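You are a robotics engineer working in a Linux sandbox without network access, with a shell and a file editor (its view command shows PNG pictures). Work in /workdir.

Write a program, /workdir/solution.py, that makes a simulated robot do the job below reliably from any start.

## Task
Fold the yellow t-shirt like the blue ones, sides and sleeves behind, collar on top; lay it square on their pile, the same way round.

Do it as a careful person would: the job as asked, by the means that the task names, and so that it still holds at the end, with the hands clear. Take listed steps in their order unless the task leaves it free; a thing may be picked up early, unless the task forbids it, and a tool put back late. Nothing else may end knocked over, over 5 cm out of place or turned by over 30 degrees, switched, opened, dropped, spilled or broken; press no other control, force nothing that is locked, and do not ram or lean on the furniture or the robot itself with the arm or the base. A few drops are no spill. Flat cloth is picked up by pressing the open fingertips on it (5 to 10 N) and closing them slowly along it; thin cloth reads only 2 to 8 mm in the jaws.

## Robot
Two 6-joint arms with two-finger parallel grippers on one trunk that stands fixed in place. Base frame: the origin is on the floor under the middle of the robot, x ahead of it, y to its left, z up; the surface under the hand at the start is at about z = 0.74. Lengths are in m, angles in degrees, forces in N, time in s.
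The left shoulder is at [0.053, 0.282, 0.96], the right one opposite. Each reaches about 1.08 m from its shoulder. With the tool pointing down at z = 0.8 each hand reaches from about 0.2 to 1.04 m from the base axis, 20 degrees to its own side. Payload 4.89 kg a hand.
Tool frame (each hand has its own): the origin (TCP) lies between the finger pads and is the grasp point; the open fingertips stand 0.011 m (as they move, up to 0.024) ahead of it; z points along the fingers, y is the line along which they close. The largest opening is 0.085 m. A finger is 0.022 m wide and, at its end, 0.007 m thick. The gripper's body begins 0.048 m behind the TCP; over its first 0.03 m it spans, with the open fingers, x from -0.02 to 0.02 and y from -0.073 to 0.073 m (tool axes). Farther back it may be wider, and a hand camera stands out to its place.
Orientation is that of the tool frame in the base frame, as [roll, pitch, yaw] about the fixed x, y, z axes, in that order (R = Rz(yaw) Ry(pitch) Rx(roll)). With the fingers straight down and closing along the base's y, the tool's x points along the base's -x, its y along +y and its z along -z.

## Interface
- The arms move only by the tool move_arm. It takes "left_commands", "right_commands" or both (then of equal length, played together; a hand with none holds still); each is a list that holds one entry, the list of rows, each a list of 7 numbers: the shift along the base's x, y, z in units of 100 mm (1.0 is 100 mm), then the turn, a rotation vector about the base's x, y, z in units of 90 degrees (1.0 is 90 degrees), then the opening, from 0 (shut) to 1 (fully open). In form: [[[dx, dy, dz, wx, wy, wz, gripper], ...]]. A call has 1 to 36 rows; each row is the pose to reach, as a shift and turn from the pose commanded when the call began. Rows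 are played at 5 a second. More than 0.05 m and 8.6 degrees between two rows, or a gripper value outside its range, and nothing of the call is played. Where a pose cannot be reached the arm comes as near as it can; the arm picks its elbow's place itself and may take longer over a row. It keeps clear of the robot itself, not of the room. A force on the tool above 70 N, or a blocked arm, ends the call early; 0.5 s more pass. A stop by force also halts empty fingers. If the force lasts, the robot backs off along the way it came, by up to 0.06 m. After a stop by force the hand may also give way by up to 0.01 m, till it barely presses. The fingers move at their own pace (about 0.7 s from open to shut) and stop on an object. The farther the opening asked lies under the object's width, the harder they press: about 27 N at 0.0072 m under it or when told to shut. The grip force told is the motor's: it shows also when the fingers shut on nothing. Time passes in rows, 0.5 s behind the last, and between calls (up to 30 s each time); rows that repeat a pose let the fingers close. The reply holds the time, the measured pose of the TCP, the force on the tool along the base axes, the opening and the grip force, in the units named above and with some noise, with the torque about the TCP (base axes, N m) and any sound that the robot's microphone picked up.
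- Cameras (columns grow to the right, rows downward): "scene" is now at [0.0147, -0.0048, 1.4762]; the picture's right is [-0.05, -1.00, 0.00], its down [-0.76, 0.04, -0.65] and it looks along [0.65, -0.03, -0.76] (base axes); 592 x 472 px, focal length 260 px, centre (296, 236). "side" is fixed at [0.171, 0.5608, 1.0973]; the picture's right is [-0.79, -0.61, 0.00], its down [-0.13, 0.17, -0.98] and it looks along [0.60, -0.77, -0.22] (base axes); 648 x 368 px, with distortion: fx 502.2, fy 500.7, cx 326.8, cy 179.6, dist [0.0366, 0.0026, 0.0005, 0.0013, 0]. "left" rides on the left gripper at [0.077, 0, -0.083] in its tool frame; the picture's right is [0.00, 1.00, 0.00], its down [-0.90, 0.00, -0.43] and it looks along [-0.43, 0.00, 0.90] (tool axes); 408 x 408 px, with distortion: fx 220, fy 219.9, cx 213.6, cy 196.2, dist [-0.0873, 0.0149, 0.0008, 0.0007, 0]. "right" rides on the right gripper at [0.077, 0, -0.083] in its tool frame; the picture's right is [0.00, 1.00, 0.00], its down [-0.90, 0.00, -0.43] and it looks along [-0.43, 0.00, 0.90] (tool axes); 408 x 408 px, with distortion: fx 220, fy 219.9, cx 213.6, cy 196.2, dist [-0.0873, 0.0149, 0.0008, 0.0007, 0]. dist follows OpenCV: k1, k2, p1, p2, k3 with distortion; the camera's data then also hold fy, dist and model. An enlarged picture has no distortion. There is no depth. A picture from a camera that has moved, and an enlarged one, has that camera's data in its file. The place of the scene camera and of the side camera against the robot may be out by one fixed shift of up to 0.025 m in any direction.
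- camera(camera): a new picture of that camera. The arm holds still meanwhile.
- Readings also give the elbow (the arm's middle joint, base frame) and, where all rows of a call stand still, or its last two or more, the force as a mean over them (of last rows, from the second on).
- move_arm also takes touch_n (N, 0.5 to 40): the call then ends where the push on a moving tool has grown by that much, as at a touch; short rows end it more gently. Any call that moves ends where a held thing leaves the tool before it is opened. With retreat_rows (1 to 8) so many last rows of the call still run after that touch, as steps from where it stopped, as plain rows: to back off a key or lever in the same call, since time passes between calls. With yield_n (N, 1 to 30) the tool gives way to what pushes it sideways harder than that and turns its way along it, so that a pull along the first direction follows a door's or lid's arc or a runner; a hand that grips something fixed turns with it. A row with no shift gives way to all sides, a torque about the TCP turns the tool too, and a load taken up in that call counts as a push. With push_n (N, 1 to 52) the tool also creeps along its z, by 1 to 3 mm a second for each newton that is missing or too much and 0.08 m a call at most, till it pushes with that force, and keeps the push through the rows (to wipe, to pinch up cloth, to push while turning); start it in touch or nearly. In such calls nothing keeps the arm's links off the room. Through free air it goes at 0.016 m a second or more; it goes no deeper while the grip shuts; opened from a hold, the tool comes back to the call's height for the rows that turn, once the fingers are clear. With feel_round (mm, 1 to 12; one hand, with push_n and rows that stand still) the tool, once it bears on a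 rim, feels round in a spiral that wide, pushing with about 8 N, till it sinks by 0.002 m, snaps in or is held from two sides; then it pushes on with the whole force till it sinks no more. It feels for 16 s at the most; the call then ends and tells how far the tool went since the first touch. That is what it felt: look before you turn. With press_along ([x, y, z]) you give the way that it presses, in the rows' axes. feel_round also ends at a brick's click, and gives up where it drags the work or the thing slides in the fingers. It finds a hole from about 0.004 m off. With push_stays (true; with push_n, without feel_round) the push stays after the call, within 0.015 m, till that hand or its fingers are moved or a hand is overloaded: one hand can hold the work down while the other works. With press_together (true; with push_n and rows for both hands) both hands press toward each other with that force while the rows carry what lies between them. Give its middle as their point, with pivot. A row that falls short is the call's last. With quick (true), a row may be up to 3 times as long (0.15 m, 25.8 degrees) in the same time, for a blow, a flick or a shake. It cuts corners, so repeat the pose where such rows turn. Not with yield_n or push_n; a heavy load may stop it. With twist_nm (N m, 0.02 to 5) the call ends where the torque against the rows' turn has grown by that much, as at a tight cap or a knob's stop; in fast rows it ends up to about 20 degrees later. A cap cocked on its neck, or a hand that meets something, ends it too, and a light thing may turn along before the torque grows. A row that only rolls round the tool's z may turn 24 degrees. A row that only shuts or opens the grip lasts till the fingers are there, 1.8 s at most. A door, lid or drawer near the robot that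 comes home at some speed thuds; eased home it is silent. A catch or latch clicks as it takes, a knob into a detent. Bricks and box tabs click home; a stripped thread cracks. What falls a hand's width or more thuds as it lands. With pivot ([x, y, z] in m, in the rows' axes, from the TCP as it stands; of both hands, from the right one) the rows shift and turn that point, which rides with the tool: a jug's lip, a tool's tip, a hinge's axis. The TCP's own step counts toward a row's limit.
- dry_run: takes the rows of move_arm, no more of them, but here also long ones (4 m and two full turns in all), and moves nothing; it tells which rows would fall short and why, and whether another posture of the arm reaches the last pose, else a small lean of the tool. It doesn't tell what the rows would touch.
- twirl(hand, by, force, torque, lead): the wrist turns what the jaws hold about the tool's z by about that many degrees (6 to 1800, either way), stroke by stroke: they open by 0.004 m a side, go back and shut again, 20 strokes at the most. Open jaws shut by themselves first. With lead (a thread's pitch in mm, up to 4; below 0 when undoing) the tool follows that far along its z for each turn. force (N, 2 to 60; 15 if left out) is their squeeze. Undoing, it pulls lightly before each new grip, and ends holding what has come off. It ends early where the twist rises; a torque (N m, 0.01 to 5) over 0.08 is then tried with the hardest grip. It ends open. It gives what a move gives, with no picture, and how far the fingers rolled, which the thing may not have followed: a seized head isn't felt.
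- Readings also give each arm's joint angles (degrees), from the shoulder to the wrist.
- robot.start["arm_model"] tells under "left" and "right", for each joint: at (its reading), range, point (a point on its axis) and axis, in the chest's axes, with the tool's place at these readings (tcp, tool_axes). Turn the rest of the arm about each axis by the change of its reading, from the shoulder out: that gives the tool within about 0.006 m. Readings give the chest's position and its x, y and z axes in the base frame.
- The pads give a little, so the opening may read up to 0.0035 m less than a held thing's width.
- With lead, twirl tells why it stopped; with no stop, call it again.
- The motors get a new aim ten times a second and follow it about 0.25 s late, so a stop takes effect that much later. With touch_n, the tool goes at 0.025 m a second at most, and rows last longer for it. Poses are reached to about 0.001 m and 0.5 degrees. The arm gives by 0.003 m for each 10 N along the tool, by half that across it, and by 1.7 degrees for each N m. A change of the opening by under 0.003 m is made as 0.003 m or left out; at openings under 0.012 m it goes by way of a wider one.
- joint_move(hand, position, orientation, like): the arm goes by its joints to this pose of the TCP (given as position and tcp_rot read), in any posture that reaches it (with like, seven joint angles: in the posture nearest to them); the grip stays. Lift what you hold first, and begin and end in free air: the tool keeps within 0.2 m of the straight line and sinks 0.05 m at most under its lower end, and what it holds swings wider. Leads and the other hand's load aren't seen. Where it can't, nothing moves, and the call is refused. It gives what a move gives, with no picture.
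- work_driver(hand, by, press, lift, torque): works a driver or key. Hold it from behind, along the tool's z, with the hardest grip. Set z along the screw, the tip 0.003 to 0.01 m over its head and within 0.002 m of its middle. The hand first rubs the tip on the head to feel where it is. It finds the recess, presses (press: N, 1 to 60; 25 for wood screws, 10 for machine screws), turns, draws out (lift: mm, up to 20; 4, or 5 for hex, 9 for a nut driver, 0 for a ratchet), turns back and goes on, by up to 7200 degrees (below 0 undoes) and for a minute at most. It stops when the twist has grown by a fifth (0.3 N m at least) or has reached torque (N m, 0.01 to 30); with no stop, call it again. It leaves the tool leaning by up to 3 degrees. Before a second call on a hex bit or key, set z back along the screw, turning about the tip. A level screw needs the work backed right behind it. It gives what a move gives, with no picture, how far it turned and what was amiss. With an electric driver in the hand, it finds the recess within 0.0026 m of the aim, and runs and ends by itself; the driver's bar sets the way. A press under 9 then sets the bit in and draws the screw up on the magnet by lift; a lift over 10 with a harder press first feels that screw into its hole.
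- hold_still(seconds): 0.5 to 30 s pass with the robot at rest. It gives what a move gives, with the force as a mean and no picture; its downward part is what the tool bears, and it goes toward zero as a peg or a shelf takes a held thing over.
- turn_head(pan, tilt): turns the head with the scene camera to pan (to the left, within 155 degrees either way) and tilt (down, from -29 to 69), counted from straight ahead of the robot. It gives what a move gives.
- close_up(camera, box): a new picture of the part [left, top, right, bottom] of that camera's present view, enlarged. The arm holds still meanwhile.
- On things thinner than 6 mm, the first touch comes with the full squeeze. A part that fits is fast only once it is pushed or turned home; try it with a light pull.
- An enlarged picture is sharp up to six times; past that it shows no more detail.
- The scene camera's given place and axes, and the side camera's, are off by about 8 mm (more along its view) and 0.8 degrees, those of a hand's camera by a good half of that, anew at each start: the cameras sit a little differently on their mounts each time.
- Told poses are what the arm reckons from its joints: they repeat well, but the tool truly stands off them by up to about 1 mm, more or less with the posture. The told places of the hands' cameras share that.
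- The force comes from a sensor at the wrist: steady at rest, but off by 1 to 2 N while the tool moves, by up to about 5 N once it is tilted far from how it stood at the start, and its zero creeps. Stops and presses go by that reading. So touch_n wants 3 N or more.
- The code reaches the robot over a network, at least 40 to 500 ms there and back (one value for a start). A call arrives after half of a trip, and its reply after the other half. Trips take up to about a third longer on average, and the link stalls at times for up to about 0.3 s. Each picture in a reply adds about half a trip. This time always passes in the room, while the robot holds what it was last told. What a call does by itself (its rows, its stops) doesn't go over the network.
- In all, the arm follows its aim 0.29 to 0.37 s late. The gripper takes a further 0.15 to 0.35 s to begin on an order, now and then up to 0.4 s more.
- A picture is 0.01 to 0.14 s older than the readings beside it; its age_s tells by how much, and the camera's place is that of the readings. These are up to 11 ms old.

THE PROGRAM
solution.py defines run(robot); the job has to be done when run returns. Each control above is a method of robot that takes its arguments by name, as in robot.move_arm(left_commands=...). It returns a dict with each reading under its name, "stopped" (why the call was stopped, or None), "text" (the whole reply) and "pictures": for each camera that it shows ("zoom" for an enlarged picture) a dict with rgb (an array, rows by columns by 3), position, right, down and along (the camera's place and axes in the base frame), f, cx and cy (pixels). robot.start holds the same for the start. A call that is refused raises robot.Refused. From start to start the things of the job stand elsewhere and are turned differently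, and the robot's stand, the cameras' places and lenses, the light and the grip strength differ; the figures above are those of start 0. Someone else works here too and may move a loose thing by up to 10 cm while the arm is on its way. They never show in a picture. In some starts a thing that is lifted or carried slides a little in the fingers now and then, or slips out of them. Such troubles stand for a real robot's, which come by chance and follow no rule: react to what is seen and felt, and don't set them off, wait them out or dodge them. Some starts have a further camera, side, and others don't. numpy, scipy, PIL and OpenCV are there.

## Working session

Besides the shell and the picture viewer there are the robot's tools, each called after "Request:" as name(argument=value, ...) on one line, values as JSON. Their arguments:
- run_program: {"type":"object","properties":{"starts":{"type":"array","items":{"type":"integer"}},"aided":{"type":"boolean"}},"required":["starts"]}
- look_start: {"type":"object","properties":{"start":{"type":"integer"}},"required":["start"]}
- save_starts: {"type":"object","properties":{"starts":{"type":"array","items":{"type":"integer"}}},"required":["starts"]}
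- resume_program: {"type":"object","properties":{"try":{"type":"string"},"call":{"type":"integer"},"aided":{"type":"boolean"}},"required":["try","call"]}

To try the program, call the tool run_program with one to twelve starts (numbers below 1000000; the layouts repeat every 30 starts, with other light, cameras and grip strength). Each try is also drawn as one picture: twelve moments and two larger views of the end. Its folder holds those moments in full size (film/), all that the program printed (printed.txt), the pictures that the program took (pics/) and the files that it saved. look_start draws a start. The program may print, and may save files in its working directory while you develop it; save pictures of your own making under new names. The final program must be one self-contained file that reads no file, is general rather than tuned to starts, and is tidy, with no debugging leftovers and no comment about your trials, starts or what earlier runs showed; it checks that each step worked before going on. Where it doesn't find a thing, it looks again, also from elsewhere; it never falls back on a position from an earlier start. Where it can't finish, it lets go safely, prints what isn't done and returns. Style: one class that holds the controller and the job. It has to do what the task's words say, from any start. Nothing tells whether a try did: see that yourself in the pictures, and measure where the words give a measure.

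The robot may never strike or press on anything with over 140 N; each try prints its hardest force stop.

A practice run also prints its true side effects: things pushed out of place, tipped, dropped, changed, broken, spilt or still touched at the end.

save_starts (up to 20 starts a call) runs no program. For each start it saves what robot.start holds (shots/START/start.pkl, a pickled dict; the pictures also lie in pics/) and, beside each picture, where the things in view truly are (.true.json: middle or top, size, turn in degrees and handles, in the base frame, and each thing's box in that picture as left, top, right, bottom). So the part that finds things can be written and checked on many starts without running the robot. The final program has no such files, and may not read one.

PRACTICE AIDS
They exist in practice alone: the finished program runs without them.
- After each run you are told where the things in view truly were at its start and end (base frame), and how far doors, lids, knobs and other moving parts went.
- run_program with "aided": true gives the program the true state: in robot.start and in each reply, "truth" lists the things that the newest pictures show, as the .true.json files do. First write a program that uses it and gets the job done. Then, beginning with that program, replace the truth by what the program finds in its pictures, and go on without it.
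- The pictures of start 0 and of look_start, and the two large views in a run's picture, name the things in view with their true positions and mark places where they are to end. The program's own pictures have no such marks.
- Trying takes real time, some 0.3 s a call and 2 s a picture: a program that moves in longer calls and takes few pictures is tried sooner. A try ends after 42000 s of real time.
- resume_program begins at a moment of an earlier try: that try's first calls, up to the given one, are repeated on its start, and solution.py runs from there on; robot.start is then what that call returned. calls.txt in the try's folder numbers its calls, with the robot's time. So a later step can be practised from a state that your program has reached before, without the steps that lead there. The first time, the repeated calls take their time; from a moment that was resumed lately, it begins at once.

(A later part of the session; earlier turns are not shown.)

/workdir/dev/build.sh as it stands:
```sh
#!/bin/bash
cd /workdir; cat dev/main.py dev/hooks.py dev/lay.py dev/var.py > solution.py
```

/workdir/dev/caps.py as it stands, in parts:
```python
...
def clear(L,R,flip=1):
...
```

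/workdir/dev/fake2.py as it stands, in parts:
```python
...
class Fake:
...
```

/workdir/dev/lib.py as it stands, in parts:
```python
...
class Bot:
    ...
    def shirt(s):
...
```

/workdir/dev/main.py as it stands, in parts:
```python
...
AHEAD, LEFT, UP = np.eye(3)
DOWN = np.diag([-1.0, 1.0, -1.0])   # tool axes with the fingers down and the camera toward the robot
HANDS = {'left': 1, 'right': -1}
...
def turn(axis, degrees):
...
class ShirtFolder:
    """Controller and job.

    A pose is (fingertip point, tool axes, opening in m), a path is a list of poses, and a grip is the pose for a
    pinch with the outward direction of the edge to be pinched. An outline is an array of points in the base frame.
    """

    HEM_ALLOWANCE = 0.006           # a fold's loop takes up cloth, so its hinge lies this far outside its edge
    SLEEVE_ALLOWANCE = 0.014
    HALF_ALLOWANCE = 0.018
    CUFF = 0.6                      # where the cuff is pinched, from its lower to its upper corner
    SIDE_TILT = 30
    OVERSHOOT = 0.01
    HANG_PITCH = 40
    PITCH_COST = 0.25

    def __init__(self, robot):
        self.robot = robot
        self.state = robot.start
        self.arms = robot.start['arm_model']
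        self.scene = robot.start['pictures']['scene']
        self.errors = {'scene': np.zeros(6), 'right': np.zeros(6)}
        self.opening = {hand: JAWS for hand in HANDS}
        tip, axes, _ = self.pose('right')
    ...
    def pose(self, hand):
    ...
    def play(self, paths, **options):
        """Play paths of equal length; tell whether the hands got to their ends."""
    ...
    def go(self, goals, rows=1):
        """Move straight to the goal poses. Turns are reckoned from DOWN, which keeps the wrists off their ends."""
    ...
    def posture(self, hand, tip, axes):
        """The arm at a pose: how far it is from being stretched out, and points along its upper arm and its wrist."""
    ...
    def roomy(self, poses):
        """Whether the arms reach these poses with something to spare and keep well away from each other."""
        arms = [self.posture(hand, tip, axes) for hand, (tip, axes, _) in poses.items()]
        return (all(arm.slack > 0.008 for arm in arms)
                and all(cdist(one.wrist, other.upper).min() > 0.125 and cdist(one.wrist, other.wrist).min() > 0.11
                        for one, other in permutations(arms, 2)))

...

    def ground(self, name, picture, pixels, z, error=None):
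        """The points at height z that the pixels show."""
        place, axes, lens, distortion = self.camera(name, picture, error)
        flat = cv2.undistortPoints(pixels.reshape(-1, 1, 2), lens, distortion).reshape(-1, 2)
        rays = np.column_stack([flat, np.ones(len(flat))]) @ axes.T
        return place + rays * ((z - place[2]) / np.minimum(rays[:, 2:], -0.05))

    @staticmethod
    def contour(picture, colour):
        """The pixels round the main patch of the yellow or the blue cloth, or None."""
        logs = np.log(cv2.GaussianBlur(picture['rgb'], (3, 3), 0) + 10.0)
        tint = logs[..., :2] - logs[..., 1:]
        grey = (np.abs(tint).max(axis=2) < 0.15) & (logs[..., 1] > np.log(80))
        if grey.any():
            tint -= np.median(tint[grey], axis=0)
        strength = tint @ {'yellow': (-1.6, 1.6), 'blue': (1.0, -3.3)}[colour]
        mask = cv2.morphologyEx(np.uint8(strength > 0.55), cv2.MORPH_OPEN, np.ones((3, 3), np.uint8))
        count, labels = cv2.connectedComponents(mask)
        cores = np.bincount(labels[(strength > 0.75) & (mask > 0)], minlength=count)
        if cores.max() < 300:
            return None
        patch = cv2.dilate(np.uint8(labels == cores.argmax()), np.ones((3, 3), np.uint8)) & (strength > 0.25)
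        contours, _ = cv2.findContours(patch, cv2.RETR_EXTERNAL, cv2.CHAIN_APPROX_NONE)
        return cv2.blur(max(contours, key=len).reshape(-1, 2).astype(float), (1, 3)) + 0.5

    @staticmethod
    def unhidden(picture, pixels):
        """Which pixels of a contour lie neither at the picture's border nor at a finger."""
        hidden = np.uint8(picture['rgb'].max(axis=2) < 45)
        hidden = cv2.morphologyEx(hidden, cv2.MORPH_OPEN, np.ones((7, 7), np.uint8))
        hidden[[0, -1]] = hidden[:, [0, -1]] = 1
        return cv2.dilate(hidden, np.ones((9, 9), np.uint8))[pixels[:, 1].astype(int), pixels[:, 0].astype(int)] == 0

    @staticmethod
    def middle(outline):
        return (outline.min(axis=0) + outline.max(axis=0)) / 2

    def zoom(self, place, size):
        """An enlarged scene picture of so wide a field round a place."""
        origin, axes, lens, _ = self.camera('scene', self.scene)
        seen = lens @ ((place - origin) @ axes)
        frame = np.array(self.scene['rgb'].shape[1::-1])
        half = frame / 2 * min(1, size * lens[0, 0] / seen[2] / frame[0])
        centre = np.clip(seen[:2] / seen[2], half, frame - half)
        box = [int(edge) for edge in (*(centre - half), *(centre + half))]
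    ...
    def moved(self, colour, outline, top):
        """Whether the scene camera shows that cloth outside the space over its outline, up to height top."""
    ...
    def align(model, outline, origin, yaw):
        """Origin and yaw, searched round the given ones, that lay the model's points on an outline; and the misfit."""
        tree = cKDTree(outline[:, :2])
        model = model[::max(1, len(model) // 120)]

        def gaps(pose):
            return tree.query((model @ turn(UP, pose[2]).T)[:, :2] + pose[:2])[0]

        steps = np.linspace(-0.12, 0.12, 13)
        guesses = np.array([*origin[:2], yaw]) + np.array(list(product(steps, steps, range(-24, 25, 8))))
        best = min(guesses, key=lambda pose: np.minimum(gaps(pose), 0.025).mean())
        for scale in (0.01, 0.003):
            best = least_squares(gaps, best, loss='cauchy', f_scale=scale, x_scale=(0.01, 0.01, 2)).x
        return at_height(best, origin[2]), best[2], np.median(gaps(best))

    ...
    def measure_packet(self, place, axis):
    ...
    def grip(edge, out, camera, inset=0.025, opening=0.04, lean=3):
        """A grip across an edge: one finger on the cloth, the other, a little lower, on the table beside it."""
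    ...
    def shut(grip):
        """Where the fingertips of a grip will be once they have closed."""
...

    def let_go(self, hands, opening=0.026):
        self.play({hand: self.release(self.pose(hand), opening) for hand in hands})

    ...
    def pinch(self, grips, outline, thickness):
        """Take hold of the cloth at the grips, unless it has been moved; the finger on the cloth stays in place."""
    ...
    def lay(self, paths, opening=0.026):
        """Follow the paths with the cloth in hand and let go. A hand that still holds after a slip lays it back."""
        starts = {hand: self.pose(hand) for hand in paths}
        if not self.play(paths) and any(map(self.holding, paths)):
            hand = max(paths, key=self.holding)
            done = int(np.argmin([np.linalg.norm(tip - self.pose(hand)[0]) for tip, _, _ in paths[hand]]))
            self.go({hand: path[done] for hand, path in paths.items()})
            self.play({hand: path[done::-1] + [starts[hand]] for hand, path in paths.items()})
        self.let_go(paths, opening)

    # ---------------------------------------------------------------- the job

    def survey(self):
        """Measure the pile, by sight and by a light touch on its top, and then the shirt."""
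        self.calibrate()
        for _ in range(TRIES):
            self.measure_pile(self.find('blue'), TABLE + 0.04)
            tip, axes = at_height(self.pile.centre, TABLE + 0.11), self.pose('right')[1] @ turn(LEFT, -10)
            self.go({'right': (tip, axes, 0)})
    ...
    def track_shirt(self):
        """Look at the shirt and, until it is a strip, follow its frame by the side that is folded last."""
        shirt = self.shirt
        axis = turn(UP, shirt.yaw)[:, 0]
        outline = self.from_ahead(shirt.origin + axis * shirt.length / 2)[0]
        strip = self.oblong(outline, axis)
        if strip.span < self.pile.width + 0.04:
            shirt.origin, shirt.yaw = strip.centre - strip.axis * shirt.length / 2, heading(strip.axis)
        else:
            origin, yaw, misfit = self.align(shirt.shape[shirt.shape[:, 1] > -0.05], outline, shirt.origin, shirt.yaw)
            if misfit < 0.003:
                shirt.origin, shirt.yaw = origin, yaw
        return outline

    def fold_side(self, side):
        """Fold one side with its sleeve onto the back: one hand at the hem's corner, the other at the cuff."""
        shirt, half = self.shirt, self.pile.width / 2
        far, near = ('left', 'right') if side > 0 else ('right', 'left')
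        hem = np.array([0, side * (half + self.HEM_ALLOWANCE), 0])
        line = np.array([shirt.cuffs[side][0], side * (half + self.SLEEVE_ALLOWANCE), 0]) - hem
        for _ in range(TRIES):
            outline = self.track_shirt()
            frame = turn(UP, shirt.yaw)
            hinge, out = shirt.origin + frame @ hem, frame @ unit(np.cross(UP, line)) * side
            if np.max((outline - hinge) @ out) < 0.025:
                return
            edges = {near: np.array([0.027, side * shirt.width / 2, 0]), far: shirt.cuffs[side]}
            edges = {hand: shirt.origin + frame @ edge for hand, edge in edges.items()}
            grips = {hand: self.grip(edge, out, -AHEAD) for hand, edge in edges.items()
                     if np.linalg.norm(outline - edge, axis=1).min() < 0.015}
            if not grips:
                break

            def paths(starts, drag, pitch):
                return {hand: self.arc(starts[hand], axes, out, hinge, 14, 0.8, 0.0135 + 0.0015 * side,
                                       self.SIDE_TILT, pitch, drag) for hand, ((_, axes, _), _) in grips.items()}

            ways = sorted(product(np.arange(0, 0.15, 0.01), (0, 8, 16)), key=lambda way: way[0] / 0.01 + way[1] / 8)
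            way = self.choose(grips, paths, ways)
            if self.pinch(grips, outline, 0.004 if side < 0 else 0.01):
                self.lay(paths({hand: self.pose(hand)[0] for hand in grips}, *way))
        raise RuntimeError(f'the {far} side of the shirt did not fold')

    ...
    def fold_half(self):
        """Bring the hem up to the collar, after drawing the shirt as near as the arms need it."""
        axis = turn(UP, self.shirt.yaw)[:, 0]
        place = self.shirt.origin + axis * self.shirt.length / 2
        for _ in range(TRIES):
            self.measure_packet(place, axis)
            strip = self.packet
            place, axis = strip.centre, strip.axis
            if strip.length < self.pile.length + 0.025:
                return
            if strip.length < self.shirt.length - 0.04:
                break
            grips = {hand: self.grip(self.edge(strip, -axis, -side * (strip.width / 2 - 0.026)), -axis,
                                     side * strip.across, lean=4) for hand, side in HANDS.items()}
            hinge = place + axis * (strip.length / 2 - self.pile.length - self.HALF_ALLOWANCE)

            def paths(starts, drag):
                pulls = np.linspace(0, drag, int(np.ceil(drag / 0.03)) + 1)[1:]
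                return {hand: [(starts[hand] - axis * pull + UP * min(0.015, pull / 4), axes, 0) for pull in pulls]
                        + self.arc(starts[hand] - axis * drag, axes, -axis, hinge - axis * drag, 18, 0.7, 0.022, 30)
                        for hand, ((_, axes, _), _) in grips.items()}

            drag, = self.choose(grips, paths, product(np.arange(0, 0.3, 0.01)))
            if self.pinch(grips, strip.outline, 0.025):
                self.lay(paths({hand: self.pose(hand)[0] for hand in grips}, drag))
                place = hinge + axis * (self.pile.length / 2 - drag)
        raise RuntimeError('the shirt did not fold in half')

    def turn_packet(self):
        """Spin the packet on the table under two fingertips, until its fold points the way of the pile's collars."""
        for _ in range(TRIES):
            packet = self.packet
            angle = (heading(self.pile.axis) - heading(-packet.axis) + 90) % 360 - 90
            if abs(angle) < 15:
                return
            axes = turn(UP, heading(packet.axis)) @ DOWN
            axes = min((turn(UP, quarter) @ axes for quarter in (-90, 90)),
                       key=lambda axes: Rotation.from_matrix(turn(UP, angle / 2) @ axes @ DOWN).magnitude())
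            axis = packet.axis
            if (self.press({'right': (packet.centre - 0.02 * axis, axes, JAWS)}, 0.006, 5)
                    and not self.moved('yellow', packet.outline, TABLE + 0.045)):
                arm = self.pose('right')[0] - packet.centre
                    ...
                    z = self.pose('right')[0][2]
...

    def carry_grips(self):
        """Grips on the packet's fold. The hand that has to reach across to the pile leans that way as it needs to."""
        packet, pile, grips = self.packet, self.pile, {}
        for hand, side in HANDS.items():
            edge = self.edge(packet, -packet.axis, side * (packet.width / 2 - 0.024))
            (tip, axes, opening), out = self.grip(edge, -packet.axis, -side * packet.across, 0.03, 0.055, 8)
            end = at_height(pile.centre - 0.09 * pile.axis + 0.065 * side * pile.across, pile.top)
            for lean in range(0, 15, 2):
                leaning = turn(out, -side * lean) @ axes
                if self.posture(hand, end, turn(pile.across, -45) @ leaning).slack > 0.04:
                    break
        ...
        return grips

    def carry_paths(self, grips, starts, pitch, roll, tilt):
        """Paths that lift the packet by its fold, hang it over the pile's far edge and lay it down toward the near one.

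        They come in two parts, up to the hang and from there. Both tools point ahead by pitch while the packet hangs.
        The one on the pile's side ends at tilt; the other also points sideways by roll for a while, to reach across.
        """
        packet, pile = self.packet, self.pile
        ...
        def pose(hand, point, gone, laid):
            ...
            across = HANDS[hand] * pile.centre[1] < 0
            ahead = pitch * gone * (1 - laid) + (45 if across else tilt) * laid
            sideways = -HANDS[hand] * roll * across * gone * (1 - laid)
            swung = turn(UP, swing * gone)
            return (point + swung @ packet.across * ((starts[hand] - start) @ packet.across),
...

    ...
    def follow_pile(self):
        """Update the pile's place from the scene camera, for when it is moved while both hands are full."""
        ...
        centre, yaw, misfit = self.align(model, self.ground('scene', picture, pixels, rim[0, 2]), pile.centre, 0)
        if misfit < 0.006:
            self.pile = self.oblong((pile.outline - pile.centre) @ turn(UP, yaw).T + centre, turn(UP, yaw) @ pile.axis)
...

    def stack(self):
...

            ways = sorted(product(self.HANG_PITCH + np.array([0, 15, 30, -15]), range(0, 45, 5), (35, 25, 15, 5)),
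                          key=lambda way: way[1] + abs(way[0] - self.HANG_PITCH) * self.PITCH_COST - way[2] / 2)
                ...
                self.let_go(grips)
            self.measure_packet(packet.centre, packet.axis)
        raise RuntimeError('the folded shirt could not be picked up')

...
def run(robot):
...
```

```bash
cd /workdir; python3 - <<'E'
s=open('dev/main.py').read()
def rep(a,b,n=1):
    global s
    assert s.count(a)==n,(a,s.count(a))
    s=s.replace(a,b)
def cut(a,b,new):
    global s
    i=s.index(a); j=s.index(b,i); s=s[:i]+new+s[j:]
rep("HEM_ALLOWANCE = 0.006 ","HEM_ALLOWANCE = 0.003 ")
rep("SLEEVE_ALLOWANCE = 0.014","SLEEVE_ALLOWANCE = 0.010")
rep("HALF_ALLOWANCE = 0.018","HALF_ALLOWANCE = 0.010")
rep("CUFF = 0.6 ","CUFF = 0.55")
rep("    PITCH_COST = 0.25\n","    LEAN = 7\n")
rep("all(arm.slack > 0.008 for arm in arms)","all(0.008 < arm.slack < 0.65 for arm in arms)")
rep("best[2], np.median(gaps(best))","best[2], np.percentile(gaps(best), 75)")
rep("if strip.span < self.pile.width + 0.04:","if strip.span < self.pile.width + 0.06:")
rep("if misfit < 0.003:","if misfit < 0.004:")
rep("if misfit < 0.006:","if misfit < 0.01:")
cut('''    @staticmethod
    def release(''','''    def let_go(''','''    @staticmethod
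    def release(pose, opening=0.026):
        """A path that opens the jaws a little, draws them off the cloth and lifts them, a little more upright."""
        tip, axes, _ = pose
        upright = np.cross(axes[:, 2], -UP) * (abs(axes[1, 1]) > 0.6)
        return [(tip - axes[:, 2] * back + UP * rise, Rotation.from_rotvec(share * upright).as_matrix() @ axes, opening)
                for back, rise, share in ((0, 0, 0), (0, 0, 0), (0.007, 0.01, 0), (0.012, 0.028, 0.12),
                                          (0.012, 0.052, 0.24))]

''')
cut('''    @staticmethod
    def arc(''','''    # ---------------------------------------------------------------- the job''','''    @staticmethod
    def arc(start, axes, out, hinge, drag, rows, height, land, tilt, pitch=0):
        """A path that first drags all the cloth outward by a pinched edge, then lays that edge over a hinge line."""
        radius = (start - hinge) @ out
        path = [(start + out * pull + UP * min(0.015, pull / 4), axes, 0)
                for pull in np.linspace(0, drag, int(np.ceil(drag / 0.03)) + 1)[1:]]
        for t in np.linspace(0, 1, rows + 1)[1:]:
            late = max(0, (t - 0.3) / 0.7)
            tip = (start + out * (radius * (np.cos(np.pi * t) - 1) + 0.004 * t + drag)
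                   + UP * (height * radius * np.sin(np.pi * t) + land * t))
            path.append((tip, turn(LEFT, -pitch * late) @ turn(np.cross(out, UP), tilt * late) @ axes, 0))
        return path + path[-1:]

    def progress(self, paths):
        """The row of the paths at which the hands are now."""
        return int(np.argmin(sum(np.linalg.norm([tip for tip, _, _ in path] - self.pose(hand)[0], axis=1)
                                 for hand, path in paths.items())))

    def carry(self, paths):
        """Follow the paths with the cloth in hand. After a slip or a stop, what is still held is laid back."""
        starts = {hand: self.pose(hand) for hand in paths}
        if self.play(paths) and all(map(self.holding, paths)):
            return True
        if any(map(self.holding, paths)):
            row = self.progress(paths)
            self.go({hand: path[row] for hand, path in paths.items()})
            self.play({hand: path[row::-1] + [starts[hand]] for hand, path in paths.items()})
        return False

''')
rep('''                return {hand: self.arc(starts[hand], axes, out, hinge, 14, 0.8, 0.0135 + 0.0015 * side,
                                       self.SIDE_TILT, pitch, drag) for hand, ((_, axes, _), _) in grips.items()}
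''','''                return {hand: self.arc(starts[hand], axes, out, hinge, drag, 14, 0.8, 0.0135 + 0.0015 * side,
                                       self.SIDE_TILT, pitch) for hand, ((_, axes, _), _) in grips.items()}
''')
rep('''                self.lay(paths({hand: self.pose(hand)[0] for hand in grips}, *way))
''','''                if self.carry(paths({hand: self.pose(hand)[0] for hand in grips}, *way)):
                    shirt.origin = shirt.origin + out * way[0]
                self.let_go(grips)
''')
cut("                pulls = np.linspace(0, drag","            drag, = self","""                return {hand: self.arc(starts[hand], axes, -axis, hinge, drag, 18, 0.7, 0.022, 30)
                        for hand, ((_, axes, _), _) in grips.items()}

""")
rep('''                self.lay(paths({hand: self.pose(hand)[0] for hand in grips}, drag))
                place = hinge + axis * (self.pile.length / 2 - drag)
''','''                if self.carry(paths({hand: self.pose(hand)[0] for hand in grips}, drag)):
                    place = hinge + axis * (self.pile.length / 2 - drag)
                self.let_go(grips)
''')
rep('''            if abs(angle) < 15:
                return
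''','''            if abs(angle) < 20:
                return
            angle += np.sign(angle) * self.TURN_LAG
''')
rep("    LEAN = 7\n","    LEAN = 7\n    TURN_LAG = 12\n")
cut('''    def carry_grips(self):''','''    def carry_paths(''','''    def carry_grips(self):
        """Grips near both ends of the packet's fold, with the wrists leaning away from each other."""
        packet, grips = self.packet, {}
        for hand, side in HANDS.items():
            edge = self.edge(packet, -packet.axis, side * (packet.width / 2 - 0.024))
            (tip, axes, opening), out = self.grip(edge, -packet.axis, -side * packet.across, 0.03, 0.055, 8)
            grips[hand] = (tip, turn(out, -side * self.LEAN) @ axes, opening), out
        return grips

''')
rep('''        They come in two parts, up to the hang and from there. Both tools point ahead by pitch while the packet hangs.
        The one on the pile's side ends at tilt; the other also points sideways by roll for a while, to reach across.
''','''        They come in two parts, up to the hang and from there. The tools point ahead by pitch while the packet hangs,
        and by tilt at the end, the one on the pile's side by less. The other points sideways by roll to reach across.
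''')
rep('''            ahead = pitch * gone * (1 - laid) + (45 if across else tilt) * laid
            sideways = -HANDS[hand] * roll * across * gone * (1 - laid)
''','''            ahead = pitch * gone * (1 - laid) + (tilt if across else tilt - 10) * laid
            sideways = -HANDS[hand] * roll * across * gone * (1 - 0.7 * laid)
''')
cut('''            ways = sorted(product(self.HANG_PITCH''','''            self.measure_packet(packet.centre, packet.axis)
        raise''','''            ways = sorted(product(self.HANG_PITCH + np.array([0, 15, 30, -15]), range(0, 45, 5), (40, 33, 26, 19)),
                          key=lambda way: way[1] + abs(way[0] - self.HANG_PITCH) / 4 - way[2] / 2)
            way = self.choose(grips, whole, ways)
            if self.pinch(grips, packet.outline, 0.045):
                starts = {hand: self.pose(hand)[0] for hand in grips}
                there, down = self.carry_paths(grips, starts, *way)
                if self.carry(there):
                    if self.moved('blue', self.pile.outline, self.pile.top):
                        self.follow_pile()
                        down = self.carry_paths(grips, starts, *way)[1]
                        self.go({hand: path[0] for hand, path in down.items()}, 6)
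                    if not self.play(down):
                        row = self.progress(down)
                        self.go({hand: path[row] for hand, path in down.items()})
                        self.play({hand: path[row:] for hand, path in down.items()})
                    return self.let_go(grips, 0.034)
                self.let_go(grips)
''')
open('dev/main.py','w').write(s)
E
cp dev/main.py solution.py
cat > /tmp/t.py <<'E'
import sys;sys.path[:0]=['/workdir','/workdir/dev']
import solution,numpy as np,time
from scipy.spatial.distance import cdist
from fake2 import Fake
F=solution.ShirtFolder
old=F.choose
def margins(self,P):
    A={h:[self.posture(h,t,a) for t,a,_ in p+self.release(p[-1])] for h,p in P.items()}
    L,R=A['left'],A['right']
    return [min(a.slack for a in L+R),max(a.slack for a in L+R),min(min(cdist(a.wrist,b.upper).min(),cdist(b.wrist,a.upper).min()) for a,b in zip(L,R)),min(cdist(a.wrist,b.wrist).min() for a,b in zip(L,R))]
out=[]
def choose(self,grips,paths,ways):
    ways=list(ways); starts={h:self.shut(g) for h,g in grips.items()}; t=time.time()
    try:
        w=old(self,grips,paths,ways); out.append('%-14s %s %.1fs'%(np.round(w,2).tolist(),np.int32(np.array(margins(self,paths(starts,*w)))*1000),time.time()-t)); return w
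    except RuntimeError:
        for w in ways[::len(ways)//8]: print(w,np.round(margins(self,paths(starts,*w)),3))
        raise
F.choose=choose
for n in sys.argv[1:]:
    out.clear(); f=Fake(int(n)); solution.run(f); print(n,' | '.join(out),flush=True)
E
nproc; (for k in 0 1 2 3 4 5; do OMP_NUM_THREADS=1 python3 /tmp/t.py $(seq $((k*5)) $((k*5+4))) > /tmp/o$k.txt 2>&1 & done; wait); cat /tmp/o[0-5].txt | grep -v "lies folded"
```

```text
2
0 [0.0, 0.0]     [ 50 353 240 183] 0.4s | [0.0, 0.0]     [ 16 391 243 187] 0.3s | [0.08]         [ 10 478 455 145] 0.5s | [55, 0, 40]    [ 11 549 210 167] 1.1s
1 [0.0, 0.0]     [104 361 253 183] 0.2s | [0.0, 0.0]     [ 27 444 252 188] 0.1s | [0.07]         [ 13 520 439 147] 0.2s | [55, 5, 40]    [ 11 537 150 152] 1.8s
2 [0.0, 0.0]     [ 96 358 252 181] 0.2s | [0.0, 0.0]     [ 25 437 260 189] 0.2s | [0.06]         [ 14 509 431 145] 0.7s | [40, 0, 33]    [  9 608 132 147] 0.6s
3 [0.0, 16.0]    [ 25 468 243 185] 0.3s | [0.0, 0.0]     [ 79 308 253 184] 0.3s | [0.14]         [  8 542 436 147] 0.9s | [40, 0, 40]    [ 70 596 250 190] 0.5s
4 [0.0, 0.0]     [ 68 301 237 180] 0.3s | [0.0, 16.0]    [ 23 459 259 189] 0.4s | [0.13]         [ 13 540 411 145] 0.5s | [70, 15, 33]   [ 14 540 136 162] 3.6s
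(np.int64(40), 0, 40) [0.031 0.638 0.19  0.172]
(np.int64(55), 5, 33) [0.031 0.602 0.223 0.183]
(np.int64(70), 0, 19) [0.031 0.537 0.27  0.184]
(np.int64(55), 20, 40) [0.031 0.638 0.205 0.199]
(np.int64(55), 15, 19) [0.031 0.529 0.281 0.204]
(np.int64(70), 20, 26) [0.031 0.565 0.261 0.207]
(np.int64(40), 30, 19) [0.031 0.529 0.293 0.22 ]
(np.int64(70), 35, 33) [0.031 0.602 0.246 0.22 ]
Not done: the arms cannot reach far enough
5 [0.01, 16.0]   [ 13 456 262 192] 0.6s | [0.0, 0.0]     [ 64 286 228 180] 0.2s | [0.13]         [  9 541 400 147] 0.7s
6 [0.01, 16.0]   [ 11 451 239 185] 0.3s | [0.0, 0.0]     [ 61 292 241 182] 0.3s | [0.16]         [ 14 545 430 147] 0.9s | [40, 0, 40]    [ 46 550 239 174] 0.6s
7 [0.0, 8.0]     [  8 430 247 189] 0.5s | [0.0, 0.0]     [ 63 313 237 181] 0.3s | [0.12]         [ 14 525 426 146] 0.6s | [70, 0, 40]    [ 16 481 317 198] 1.7s
8 [0.0, 0.0]     [ 91 366 256 182] 0.1s | [0.0, 0.0]     [ 31 431 257 189] 0.1s | [0.06]         [ 15 501 442 146] 0.1s | [55, 5, 40]    [  9 568 143 154] 0.8s
9 [0.0, 0.0]     [129 406 251 185] 0.1s | [0.0, 0.0]     [ 69 466 263 185] 0.1s | [0.03]         [ 15 509 453 146] 0.1s | [40, 0, 33]    [ 21 622 131 148] 0.2s
10 [0.0, 0.0]     [120 317 226 179] 0.4s | [0.0, 8.0]     [ 28 515 292 200] 0.2s | [0.05]         [ 12 558 370 147] 0.5s | [55, 10, 26]   [ 13 503 146 154] 4.2s
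(np.int64(40), 0, 40) [0.04  0.574 0.229 0.175]
(np.int64(55), 5, 33) [0.04  0.54  0.257 0.185]
(np.int64(70), 0, 19) [0.04  0.478 0.3   0.184]
(np.int64(55), 20, 40) [0.04  0.574 0.243 0.202]
(np.int64(55), 15, 19) [0.04  0.469 0.31  0.205]
(np.int64(70), 20, 26) [0.04  0.505 0.292 0.208]
(np.int64(40), 30, 19) [0.04  0.469 0.321 0.22 ]
(np.int64(70), 35, 33) [0.04  0.54  0.281 0.22 ]
Not done: the arms cannot reach far enough
11 [0.0, 16.0]    [ 33 504 265 191] 0.3s | [0.0, 0.0]     [112 312 241 180] 0.4s | [0.11]         [ 11 565 401 147] 0.9s
12 [0.0, 0.0]     [ 78 402 263 185] 0.2s | [0.0, 0.0]     [ 64 414 257 185] 0.2s | [0.04]         [ 14 467 471 147] 0.3s | [55, 0, 40]    [ 11 558 237 183] 0.9s
13 [0.0, 0.0]     [ 79 278 231 179] 0.2s | [0.01, 16.0]   [ 13 467 268 195] 0.2s | [0.12]         [  9 545 390 146] 0.2s | [70, 10, 40]   [ 20 556 145 160] 1.4s
14 [0.0, 0.0]     [ 65 403 261 187] 0.1s | [0.0, 0.0]     [ 62 403 253 185] 0.1s | [0.04]         [  9 457 471 146] 0.1s | [40, 0, 40]    [ 46 618 184 167] 0.2s
15 [0.0, 0.0]     [ 74 396 256 184] 0.1s | [0.0, 0.0]     [ 59 413 261 187] 0.4s | [0.04]         [ 16 467 464 146] 0.5s | [55, 0, 40]    [ 21 566 210 171] 1.0s
16 [0.0, 0.0]     [ 36 365 242 186] 0.2s | [0.0, 0.0]     [ 27 375 238 185] 0.3s | [0.08]         [  9 458 473 146] 0.5s | [40, 0, 33]    [ 57 613 219 181] 1.0s
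17 [0.0, 0.0]     [124 400 254 186] 0.3s | [0.0, 0.0]     [ 62 460 256 186] 0.3s | [0.04]         [ 13 509 457 147] 0.5s | [40, 0, 26]    [ 34 577 135 145] 0.8s
18 [0.0, 0.0]     [ 11 413 243 188] 0.2s | [0.0, 0.0]     [ 72 347 248 183] 0.3s | [0.09]         [ 16 507 443 146] 0.7s | [40, 0, 40]    [ 54 599 212 175] 0.6s
19 [0.0, 0.0]     [150 378 232 181] 0.2s | [0.0, 0.0]     [ 52 492 285 194] 0.2s | [0.0]          [  8 512 421 146] 0.3s | [70, 20, 40]   [ 10 506 215 187] 8.0s
20 [0.0, 0.0]     [100 309 246 182] 0.4s | [0.0, 16.0]    [ 25 492 253 188] 0.2s | [0.13]         [ 11 563 412 146] 0.4s | [70, 0, 33]    [ 12 572 136 147] 2.0s
21 [0.0, 0.0]     [ 64 340 244 182] 0.2s | [0.0, 8.0]     [ 34 429 253 188] 0.2s | [0.09]         [  9 499 444 146] 0.5s | [40, 0, 33]    [  8 530 138 140] 0.3s
22 [0.0, 0.0]     [ 97 385 260 183] 0.3s | [0.0, 0.0]     [ 49 436 259 187] 0.2s | [0.04]         [  9 490 453 146] 0.3s | [55, 0, 33]    [ 27 576 145 149] 1.4s
23 [0.0, 0.0]     [ 91 292 243 180] 0.3s | [0.0, 16.0]    [ 16 485 262 192] 0.3s | [0.13]         [ 12 566 391 146] 0.6s | [70, 10, 33]   [ 15 520 128 151] 4.6s
24 [0.0, 0.0]     [ 92 355 260 184] 0.2s | [0.0, 0.0]     [ 18 430 240 186] 0.2s | [0.09]         [ 12 517 449 146] 0.8s | [55, 0, 40]    [ 12 626 137 153] 0.9s
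25 [0.0, 0.0]     [ 99 371 261 185] 0.1s | [0.0, 0.0]     [ 32 437 244 185] 0.2s | [0.07]         [  8 506 457 146] 0.8s | [70, 5, 40]    [ 16 558 179 165] 3.4s
26 [0.0, 0.0]     [ 53 396 251 185] 0.2s | [0.0, 0.0]     [ 57 391 254 186] 0.2s | [0.05]         [  9 455 474 146] 0.4s | [40, 0, 40]    [ 37 625 143 152] 0.3s
27 [0.0, 16.0]    [ 29 473 256 189] 0.5s | [0.0, 0.0]     [ 81 310 247 181] 0.2s | [0.13]         [ 14 548 418 146] 0.6s | [40, 0, 40]    [ 15 510 315 201] 0.6s
28 [0.0, 0.0]     [101 324 251 184] 0.2s | [0.0, 8.0]     [ 14 466 240 185] 0.3s | [0.13]         [ 15 552 432 147] 0.6s | [70, 0, 26]    [ 22 587 135 150] 2.8s
29 [0.0, 0.0]     [ 88 393 257 183] 0.2s | [0.0, 0.0]     [ 57 430 266 189] 0.3s | [0.02]         [  9 470 454 145] 0.5s | [40, 0, 40]    [ 55 648 159 160] 0.7s
```

```bash
cd /workdir; python3 - <<'E'
s=open('dev/main.py').read()
s=s.replace("np.cross(axes[:, 2], -UP) * (abs(axes[1, 1]) > 0.6)","np.cross(axes[:, 2], -UP)")
open('dev/main.py','w').write(s)
E
cp dev/main.py solution.py
cat > /tmp/t2.py <<'E'
import sys;sys.path[:0]=['/workdir','/workdir/dev']
import solution,numpy as np,time
from scipy.spatial.distance import cdist
from fake2 import Fake
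F=solution.ShirtFolder
old=F.carry_grips
def cg(self):
    g=old(self)
    for h,((t,a,_),_) in g.items(): print(h,t.round(3),a[:,2].round(2),[round(self.posture(h,t+z*solution.UP,a).slack,3) for z in (0,0.06)])
    return g
F.carry_grips=cg
for n in sys.argv[1:]:
    f=Fake(int(n)); solution.run(f)
E
python3 /tmp/t2.py 5 11 6 3
```

```text
left [0.779 0.195 0.74 ] [-0.09 -0.16 -0.98] [np.float64(0.16), np.float64(0.153)]
right [0.827 0.047 0.74 ] [-0.17  0.07 -0.98] [np.float64(-0.003), np.float64(-0.01)]
Not done: the arms cannot reach far enough
left [0.748 0.22  0.74 ] [-0.09 -0.16 -0.98] [np.float64(0.198), np.float64(0.19)]
right [0.801 0.073 0.74 ] [-0.17  0.07 -0.98] [np.float64(0.005), np.float64(-0.001)]
Not done: the arms cannot reach far enough
left [0.741 0.207 0.74 ] [-0.08 -0.16 -0.98] [np.float64(0.204), np.float64(0.196)]
right [0.799 0.063 0.74 ] [-0.17  0.06 -0.98] [np.float64(0.01), np.float64(0.004)]
Not done: the arms cannot reach far enough
left [0.758 0.195 0.74 ] [-0.11 -0.15 -0.98] [np.float64(0.176), np.float64(0.168)]
right [0.79  0.043 0.74 ] [-0.16  0.09 -0.98] [np.float64(0.035), np.float64(0.029)]
The yellow shirt lies folded on the pile.
```

```bash
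cd /workdir; python3 - <<'E'
s=open('dev/main.py').read()
a='''            drag, = self.choose(grips, paths, product(np.arange(0, 0.3, 0.01)))
'''
b='''            corners = {hand: hinge + axis * self.pile.length + side * strip.across * strip.width / 2
                       for hand, side in HANDS.items()}
            drag, = self.choose(grips, paths, (
                [drag] for drag in np.arange(0, 0.3, 0.01)
                if all(self.posture(hand, corners[hand] - axis * drag, DOWN).slack > 0.08 for hand in HANDS)))
'''
assert a in s
s=s.replace(a,b)
open('dev/main.py','w').write(s)
E
cp dev/main.py solution.py
sed -i 's/out.append(.%-14s/out.append('"'"'%-14s/' /tmp/t.py
python3 - <<'E'
s=open('/tmp/t.py').read()
s=s.replace("out=[]\n","""out=[]
og=F.carry_grips
def cg(self):
    g=og(self); out.append('grip %d'%(1000*min(self.posture(h,t+0.06*solution.UP,a).slack for h,((t,a,_),_) in g.items()))); return g
F.carry_grips=cg
""")
open('/tmp/t.py','w').write(s)
E
(for k in 0 1; do OMP_NUM_THREADS=1 python3 /tmp/t.py $(seq $((k*15)) $((k*15+14))) > /tmp/o$k.txt 2>&1 & done; wait); cat /tmp/o[01].txt | grep -v "lies folded"
```

```text
0 [0.0, 0.0]     [ 50 353 240 183] 0.1s | [0.0, 0.0]     [ 16 391 243 187] 0.1s | [0.07]         [ 10 470 456 145] 0.1s | grip 30 | [55, 0, 40]    [ 11 549 212 162] 0.2s
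1 [0.0, 0.0]     [104 361 253 183] 0.1s | [0.0, 0.0]     [ 27 444 252 188] 0.1s | [0.06]         [ 13 512 441 147] 0.1s | grip 58 | [55, 5, 40]    [ 11 537 153 144] 0.5s
2 [0.0, 0.0]     [ 96 358 252 181] 0.1s | [0.0, 0.0]     [ 25 437 260 189] 0.1s | [0.05]         [ 14 502 433 145] 0.1s | grip 53 | [40, 0, 33]    [  9 608 132 140] 0.2s
3 [0.0, 16.0]    [ 25 468 243 185] 0.1s | [0.0, 0.0]     [ 79 308 253 184] 0.1s | [0.13]         [  8 536 438 147] 0.1s | grip 29 | [40, 0, 40]    [ 61 595 250 184] 0.2s
4 [0.0, 0.0]     [ 68 301 237 180] 0.1s | [0.0, 16.0]    [ 23 459 259 189] 0.1s | [0.12]         [ 14 532 415 145] 0.1s | grip 78 | [70, 15, 33]   [ 14 540 136 151] 2.0s
(np.int64(40), 0, 40) [0.023 0.638 0.19  0.167]
(np.int64(55), 5, 33) [0.023 0.601 0.223 0.175]
(np.int64(70), 0, 19) [0.023 0.537 0.27  0.176]
(np.int64(55), 20, 40) [0.023 0.638 0.205 0.189]
(np.int64(55), 15, 19) [0.023 0.528 0.281 0.192]
(np.int64(70), 20, 26) [0.023 0.565 0.261 0.195]
(np.int64(40), 30, 19) [0.023 0.528 0.293 0.208]
(np.int64(70), 35, 33) [0.023 0.601 0.246 0.209]
Not done: the arms cannot reach far enough
5 [0.01, 16.0]   [ 13 456 262 192] 0.1s | [0.0, 0.0]     [ 64 286 228 180] 0.1s | [0.12]         [ 10 532 403 147] 0.1s | grip -9
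(np.int64(40), 0, 40) [0.037 0.55  0.241 0.169]
(np.int64(55), 5, 33) [0.037 0.517 0.268 0.176]
(np.int64(70), 0, 19) [0.037 0.456 0.311 0.175]
(np.int64(55), 20, 40) [0.037 0.55  0.255 0.191]
(np.int64(55), 15, 19) [0.037 0.447 0.32  0.191]
(np.int64(70), 20, 26) [0.037 0.482 0.302 0.195]
(np.int64(40), 30, 19) [0.037 0.447 0.331 0.208]
(np.int64(70), 35, 33) [0.037 0.517 0.291 0.21 ]
Not done: the arms cannot reach far enough
6 [0.01, 16.0]   [ 11 451 239 185] 0.1s | [0.0, 0.0]     [ 61 292 241 182] 0.1s | [0.15]         [ 15 538 432 147] 0.1s | grip 3
7 [0.0, 8.0]     [  8 430 247 189] 0.1s | [0.0, 0.0]     [ 63 313 237 181] 0.1s | [0.11]         [ 14 517 429 146] 0.1s | grip 27 | [70, 0, 40]    [ 17 481 319 191] 0.4s
8 [0.0, 0.0]     [ 91 366 256 182] 0.1s | [0.0, 0.0]     [ 31 431 257 189] 0.1s | [0.05]         [ 16 494 444 146] 0.1s | grip 47 | [55, 5, 40]    [  9 568 145 147] 0.5s
9 [0.0, 0.0]     [129 406 251 185] 0.1s | [0.0, 0.0]     [ 69 466 263 185] 0.0s | [0.02]         [ 16 503 454 146] 0.1s | grip 76 | [40, 0, 33]    [ 21 622 131 142] 0.1s
10 [0.0, 0.0]     [120 317 226 179] 0.0s | [0.0, 8.0]     [ 28 515 292 200] 0.1s | [0.04]         [ 13 549 375 147] 0.1s | grip 62 | [55, 10, 26]   [ 13 503 146 142] 1.3s
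(np.int64(40), 0, 40) [0.032 0.574 0.229 0.17 ]
(np.int64(55), 5, 33) [0.032 0.54  0.257 0.177]
(np.int64(70), 0, 19) [0.032 0.478 0.3   0.176]
(np.int64(55), 20, 40) [0.032 0.574 0.243 0.192]
(np.int64(55), 15, 19) [0.032 0.469 0.31  0.192]
(np.int64(70), 20, 26) [0.032 0.505 0.292 0.196]
(np.int64(40), 30, 19) [0.032 0.469 0.321 0.209]
(np.int64(70), 35, 33) [0.032 0.54  0.281 0.21 ]
Not done: the arms cannot reach far enough
11 [0.0, 16.0]    [ 33 504 265 191] 0.1s | [0.0, 0.0]     [112 312 241 180] 0.1s | [0.1]          [ 12 557 404 147] 0.1s | grip -1
12 [0.0, 0.0]     [ 78 402 263 185] 0.1s | [0.0, 0.0]     [ 64 414 257 185] 0.1s | [0.03]         [ 14 460 472 147] 0.1s | grip 45 | [55, 0, 40]    [ 11 558 238 177] 0.2s
13 [0.0, 0.0]     [ 79 278 231 179] 0.0s | [0.01, 16.0]   [ 13 467 268 195] 0.1s | [0.11]         [ 10 536 394 146] 0.1s | grip 66 | [70, 10, 40]   [ 20 556 146 152] 1.2s
14 [0.0, 0.0]     [ 65 403 261 187] 0.1s | [0.0, 0.0]     [ 62 403 253 185] 0.1s | [0.03]         [  9 449 471 146] 0.1s | grip 20 | [40, 0, 40]    [ 46 618 184 162] 0.1s
15 [0.0, 0.0]     [ 74 396 256 184] 0.1s | [0.0, 0.0]     [ 59 413 261 187] 0.1s | [0.03]         [ 16 460 465 146] 0.1s | grip 31 | [55, 0, 40]    [ 21 566 212 166] 0.3s
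16 [0.0, 0.0]     [ 36 365 242 186] 0.1s | [0.0, 0.0]     [ 27 375 238 185] 0.1s | [0.07]         [  9 451 474 146] 0.1s | grip 32 | [40, 0, 33]    [ 57 613 219 175] 0.2s
17 [0.0, 0.0]     [124 400 254 186] 0.1s | [0.0, 0.0]     [ 62 460 256 186] 0.1s | [0.03]         [ 13 503 458 147] 0.1s | grip 65 | [40, 0, 26]    [ 34 577 135 136] 0.2s
18 [0.0, 0.0]     [ 11 413 243 188] 0.1s | [0.0, 0.0]     [ 72 347 248 183] 0.1s | [0.08]         [ 16 499 445 146] 0.1s | grip 15 | [40, 0, 40]    [ 48 599 212 169] 0.2s
19 [0.0, 0.0]     [150 378 232 181] 0.1s | [0.0, 0.0]     [ 52 492 285 194] 0.1s | [0.0]          [ 17 512 421 146] 0.1s | grip 61 | [70, 20, 40]   [ 10 506 218 176] 2.4s
20 [0.0, 0.0]     [100 309 246 182] 0.1s | [0.0, 16.0]    [ 25 492 253 188] 0.1s | [0.12]         [ 12 556 414 146] 0.1s | grip 96 | [70, 0, 33]    [ 12 572 136 140] 0.6s
21 [0.0, 0.0]     [ 64 340 244 182] 0.1s | [0.0, 8.0]     [ 34 429 253 188] 0.1s | [0.08]         [  9 492 446 146] 0.1s | grip 21 | [40, 0, 33]    [  8 530 139 132] 0.2s
22 [0.0, 0.0]     [ 97 385 260 183] 0.1s | [0.0, 0.0]     [ 49 436 259 187] 0.1s | [0.03]         [  9 483 454 146] 0.1s | grip 39 | [55, 0, 33]    [ 27 576 145 142] 0.4s
23 [0.0, 0.0]     [ 91 292 243 180] 0.1s | [0.0, 16.0]    [ 16 485 262 192] 0.1s | [0.12]         [ 13 558 394 146] 0.1s | grip 84 | [70, 10, 33]   [ 15 520 128 140] 1.6s
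24 [0.0, 0.0]     [ 92 355 260 184] 0.1s | [0.0, 0.0]     [ 18 430 240 186] 0.1s | [0.08]         [ 12 510 450 146] 0.1s | grip 83 | [55, 0, 40]    [ 12 626 138 148] 0.3s
25 [0.0, 0.0]     [ 99 371 261 185] 0.1s | [0.0, 0.0]     [ 32 437 244 185] 0.1s | [0.06]         [  8 500 458 146] 0.1s | grip 76 | [70, 5, 40]    [ 16 558 180 158] 1.0s
26 [0.0, 0.0]     [ 53 396 251 185] 0.1s | [0.0, 0.0]     [ 57 391 254 186] 0.1s | [0.04]         [  9 449 473 146] 0.1s | grip 9 | [40, 0, 40]    [ 37 625 143 147] 0.1s
27 [0.0, 16.0]    [ 29 473 256 189] 0.1s | [0.0, 0.0]     [ 81 310 247 181] 0.1s | [0.12]         [ 14 541 420 146] 0.1s | grip 31 | [40, 0, 40]    [ 14 510 316 194] 0.2s
28 [0.0, 0.0]     [101 324 251 184] 0.1s | [0.0, 8.0]     [ 14 466 240 185] 0.1s | [0.12]         [ 15 546 434 147] 0.1s | grip 92 | [70, 0, 26]    [ 22 587 135 142] 0.5s
29 [0.0, 0.0]     [ 88 393 257 183] 0.1s | [0.0, 0.0]     [ 57 430 266 189] 0.1s | [0.01]         [  9 463 455 145] 0.1s | grip 18 | [40, 0, 40]    [ 51 648 159 156] 0.2s
```

```bash
cd /workdir; python3 - <<'E'
s=open('dev/main.py').read()
a="axis * drag, DOWN).slack > 0.08 for hand in HANDS)))"
assert a in s
s=s.replace(a,"axis * drag, DOWN).slack > 0.13 for hand in HANDS)))")
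open('dev/main.py','w').write(s)
E
cp dev/main.py solution.py
(for k in 0 1; do OMP_NUM_THREADS=1 python3 /tmp/t.py $(seq $((k*15)) $((k*15+14))) > /tmp/o$k.txt 2>&1 & done; wait); cat /tmp/o[01].txt | grep -v "lies folded" | cut -d'|' -f1,3- | cut -c1-4,42-
```

```text
0 [0 [0.12]         [ 55 507 447 145] 0.1s | grip 77 | [55, 0, 40]    [ 11 549 212 162] 0.2s
1 [0 [0.1]          [ 49 540 433 147] 0.1s | grip 95 | [55, 5, 40]    [ 11 537 153 144] 0.6s
2 [0 [0.09]         [ 50 533 423 145] 0.1s | grip 91 | [40, 0, 33]    [  9 608 132 140] 0.2s
3 [0 [0.18]         [ 54 565 428 147] 0.1s | grip 74 | [40, 0, 40]    [ 73 595 250 184] 0.1s
4 [0 [0.17]         [ 57 571 398 145] 0.1s | grip 125 | [70, 15, 33]   [ 14 540 136 151] 1.3s
5 [0 [0.17]         [ 53 574 384 147] 0.1s | grip 33 | [40, 0, 40]    [ 66 636 190 167] 0.1s
6 [0 [0.19]         [ 51 564 424 147] 0.1s | grip 39 | [40, 0, 40]    [ 72 549 240 168] 0.1s
7 [0 [0.15]         [ 49 547 418 146] 0.1s | grip 63 | [70, 0, 40]    [ 17 481 319 191] 0.3s
8 [0 [0.09]         [ 51 524 435 146] 0.0s | grip 84 | [55, 5, 40]    [  9 568 145 147] 0.3s
9 [0 [0.06]         [ 52 526 450 146] 0.1s | grip 113 | [40, 0, 33]    [ 21 622 131 142] 0.1s
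10 [| [0.09]         [ 54 594 350 147] 0.1s | grip 111 | [55, 10, 26]   [ 13 503 146 142] 0.8s
11 [| [0.15]         [ 55 593 387 147] 0.1s | grip 41 | [40, 0, 40]    [ 74 573 228 169] 0.1s
12 [| [0.07]         [ 51 486 469 147] 0.1s | grip 82 | [55, 0, 40]    [ 11 558 238 177] 0.2s
13 [| [0.16]         [ 52 579 372 146] 0.1s | grip 115 | [70, 10, 40]   [ 20 556 146 152] 1.2s
14 [| [0.08]         [ 55 484 466 146] 0.1s | grip 65 | [40, 0, 40]    [ 46 618 184 162] 0.1s
15 [| [0.07]         [ 54 488 460 146] 0.1s | grip 68 | [55, 0, 40]    [ 21 566 212 166] 0.2s
16 [| [0.12]         [ 55 485 469 146] 0.1s | grip 78 | [40, 0, 33]    [ 57 613 219 175] 0.2s
17 [| [0.07]         [ 50 525 455 147] 0.1s | grip 101 | [40, 0, 26]    [ 34 577 135 136] 0.3s
18 [| [0.12]         [ 52 528 436 146] 0.1s | grip 51 | [40, 0, 40]    [ 54 598 213 169] 0.1s
19 [| [0.04]         [ 52 550 403 146] 0.1s | grip 99 | [70, 20, 40]   [ 10 506 218 176] 1.9s
20 [| [0.17]         [ 56 589 400 146] 0.1s | grip 142 | [70, 0, 33]    [ 12 572 136 140] 0.4s
21 [| [0.13]         [ 54 529 435 146] 0.1s | grip 68 | [40, 0, 33]    [  8 530 139 132] 0.1s
22 [| [0.08]         [ 55 517 446 146] 0.1s | grip 86 | [55, 0, 33]    [ 27 576 145 142] 0.2s
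23 [| [0.17]         [ 56 597 374 146] 0.1s | grip 131 | [70, 10, 33]   [ 15 520 128 140] 0.9s
24 [| [0.12]         [ 49 535 444 146] 0.1s | grip 121 | [55, 0, 40]    [ 12 626 138 148] 0.1s
25 [| [0.11]         [ 54 530 452 146] 0.1s | grip 121 | [70, 5, 40]    [ 16 558 180 158] 0.5s
26 [| [0.09]         [ 56 482 470 146] 0.1s | grip 55 | [40, 0, 40]    [ 37 625 143 147] 0.2s
27 [| [0.16]         [ 50 569 409 146] 0.1s | grip 66 | [40, 0, 40]    [ 15 510 316 194] 0.2s
28 [| [0.16]         [ 52 569 426 147] 0.1s | grip 129 | [70, 0, 26]    [ 22 587 135 142] 0.4s
29 [| [0.06]         [ 54 499 449 145] 0.1s | grip 65 | [40, 0, 40]    [ 55 648 159 156] 0.1s
```

```bash
cd /workdir; sed -i 's/DOWN).slack > 0.13 for/DOWN).slack > 0.125 for/' dev/main.py
cat > dev/var.py <<'E'
MODE='all'
VAR={9:dict(HEM_ALLOWANCE=0.001,SLEEVE_ALLOWANCE=0.007),20:dict(HEM_ALLOWANCE=0.001,SLEEVE_ALLOWANCE=0.007),17:dict(HALF_ALLOWANCE=0.014),11:dict(HALF_ALLOWANCE=0.014)}
E
bash dev/build.sh; python3 dev/fake2.py 64 65 2>&1 | tail; EV="{('shirt',1):(0.05,0.04,10),('pile',4):(0.03,0.06,10)}" python3 dev/fake2.py 69 2>&1 | tail -5;  EV="{('shirt',2):(-0.05,0.06,-15),('pile',1):(0.06,0.06,-10)}" python3 dev/fake2.py 72 2>&1 | tail -5; EV="{('shirt',3):(-0.05,0.06,-15)}" python3 dev/fake2.py 72 2>&1 | tail -5;  EV="{('shirt',0):(0.05,0.06,15)}" python3 dev/fake2.py 72 2>&1 | tail -5
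```

```text
The yellow shirt lies folded on the pile.
64 rows 492 calls 53 pics 38 dry 4 t 157 cpu 10 [-0.12  -0.105] [0.123 0.104]
The yellow shirt lies folded on the pile.
65 rows 483 calls 53 pics 38 dry 4 t 155 cpu 8 [-0.121 -0.105] [0.123 0.105]
The yellow shirt lies folded on the pile.
69 rows 522 calls 59 pics 41 dry 5 t 169 cpu 8 [-0.119 -0.106] [0.125 0.103]
The yellow shirt lies folded on the pile.
72 rows 527 calls 60 pics 44 dry 5 t 172 cpu 7 [-0.121 -0.105] [0.122 0.105]
The yellow shirt lies folded on the pile.
72 rows 530 calls 60 pics 44 dry 5 t 173 cpu 8 [-0.121 -0.104] [0.122 0.106]
The yellow shirt lies folded on the pile.
72 rows 515 calls 58 pics 40 dry 5 t 166 cpu 8 [-0.121 -0.105] [0.123 0.105]
```

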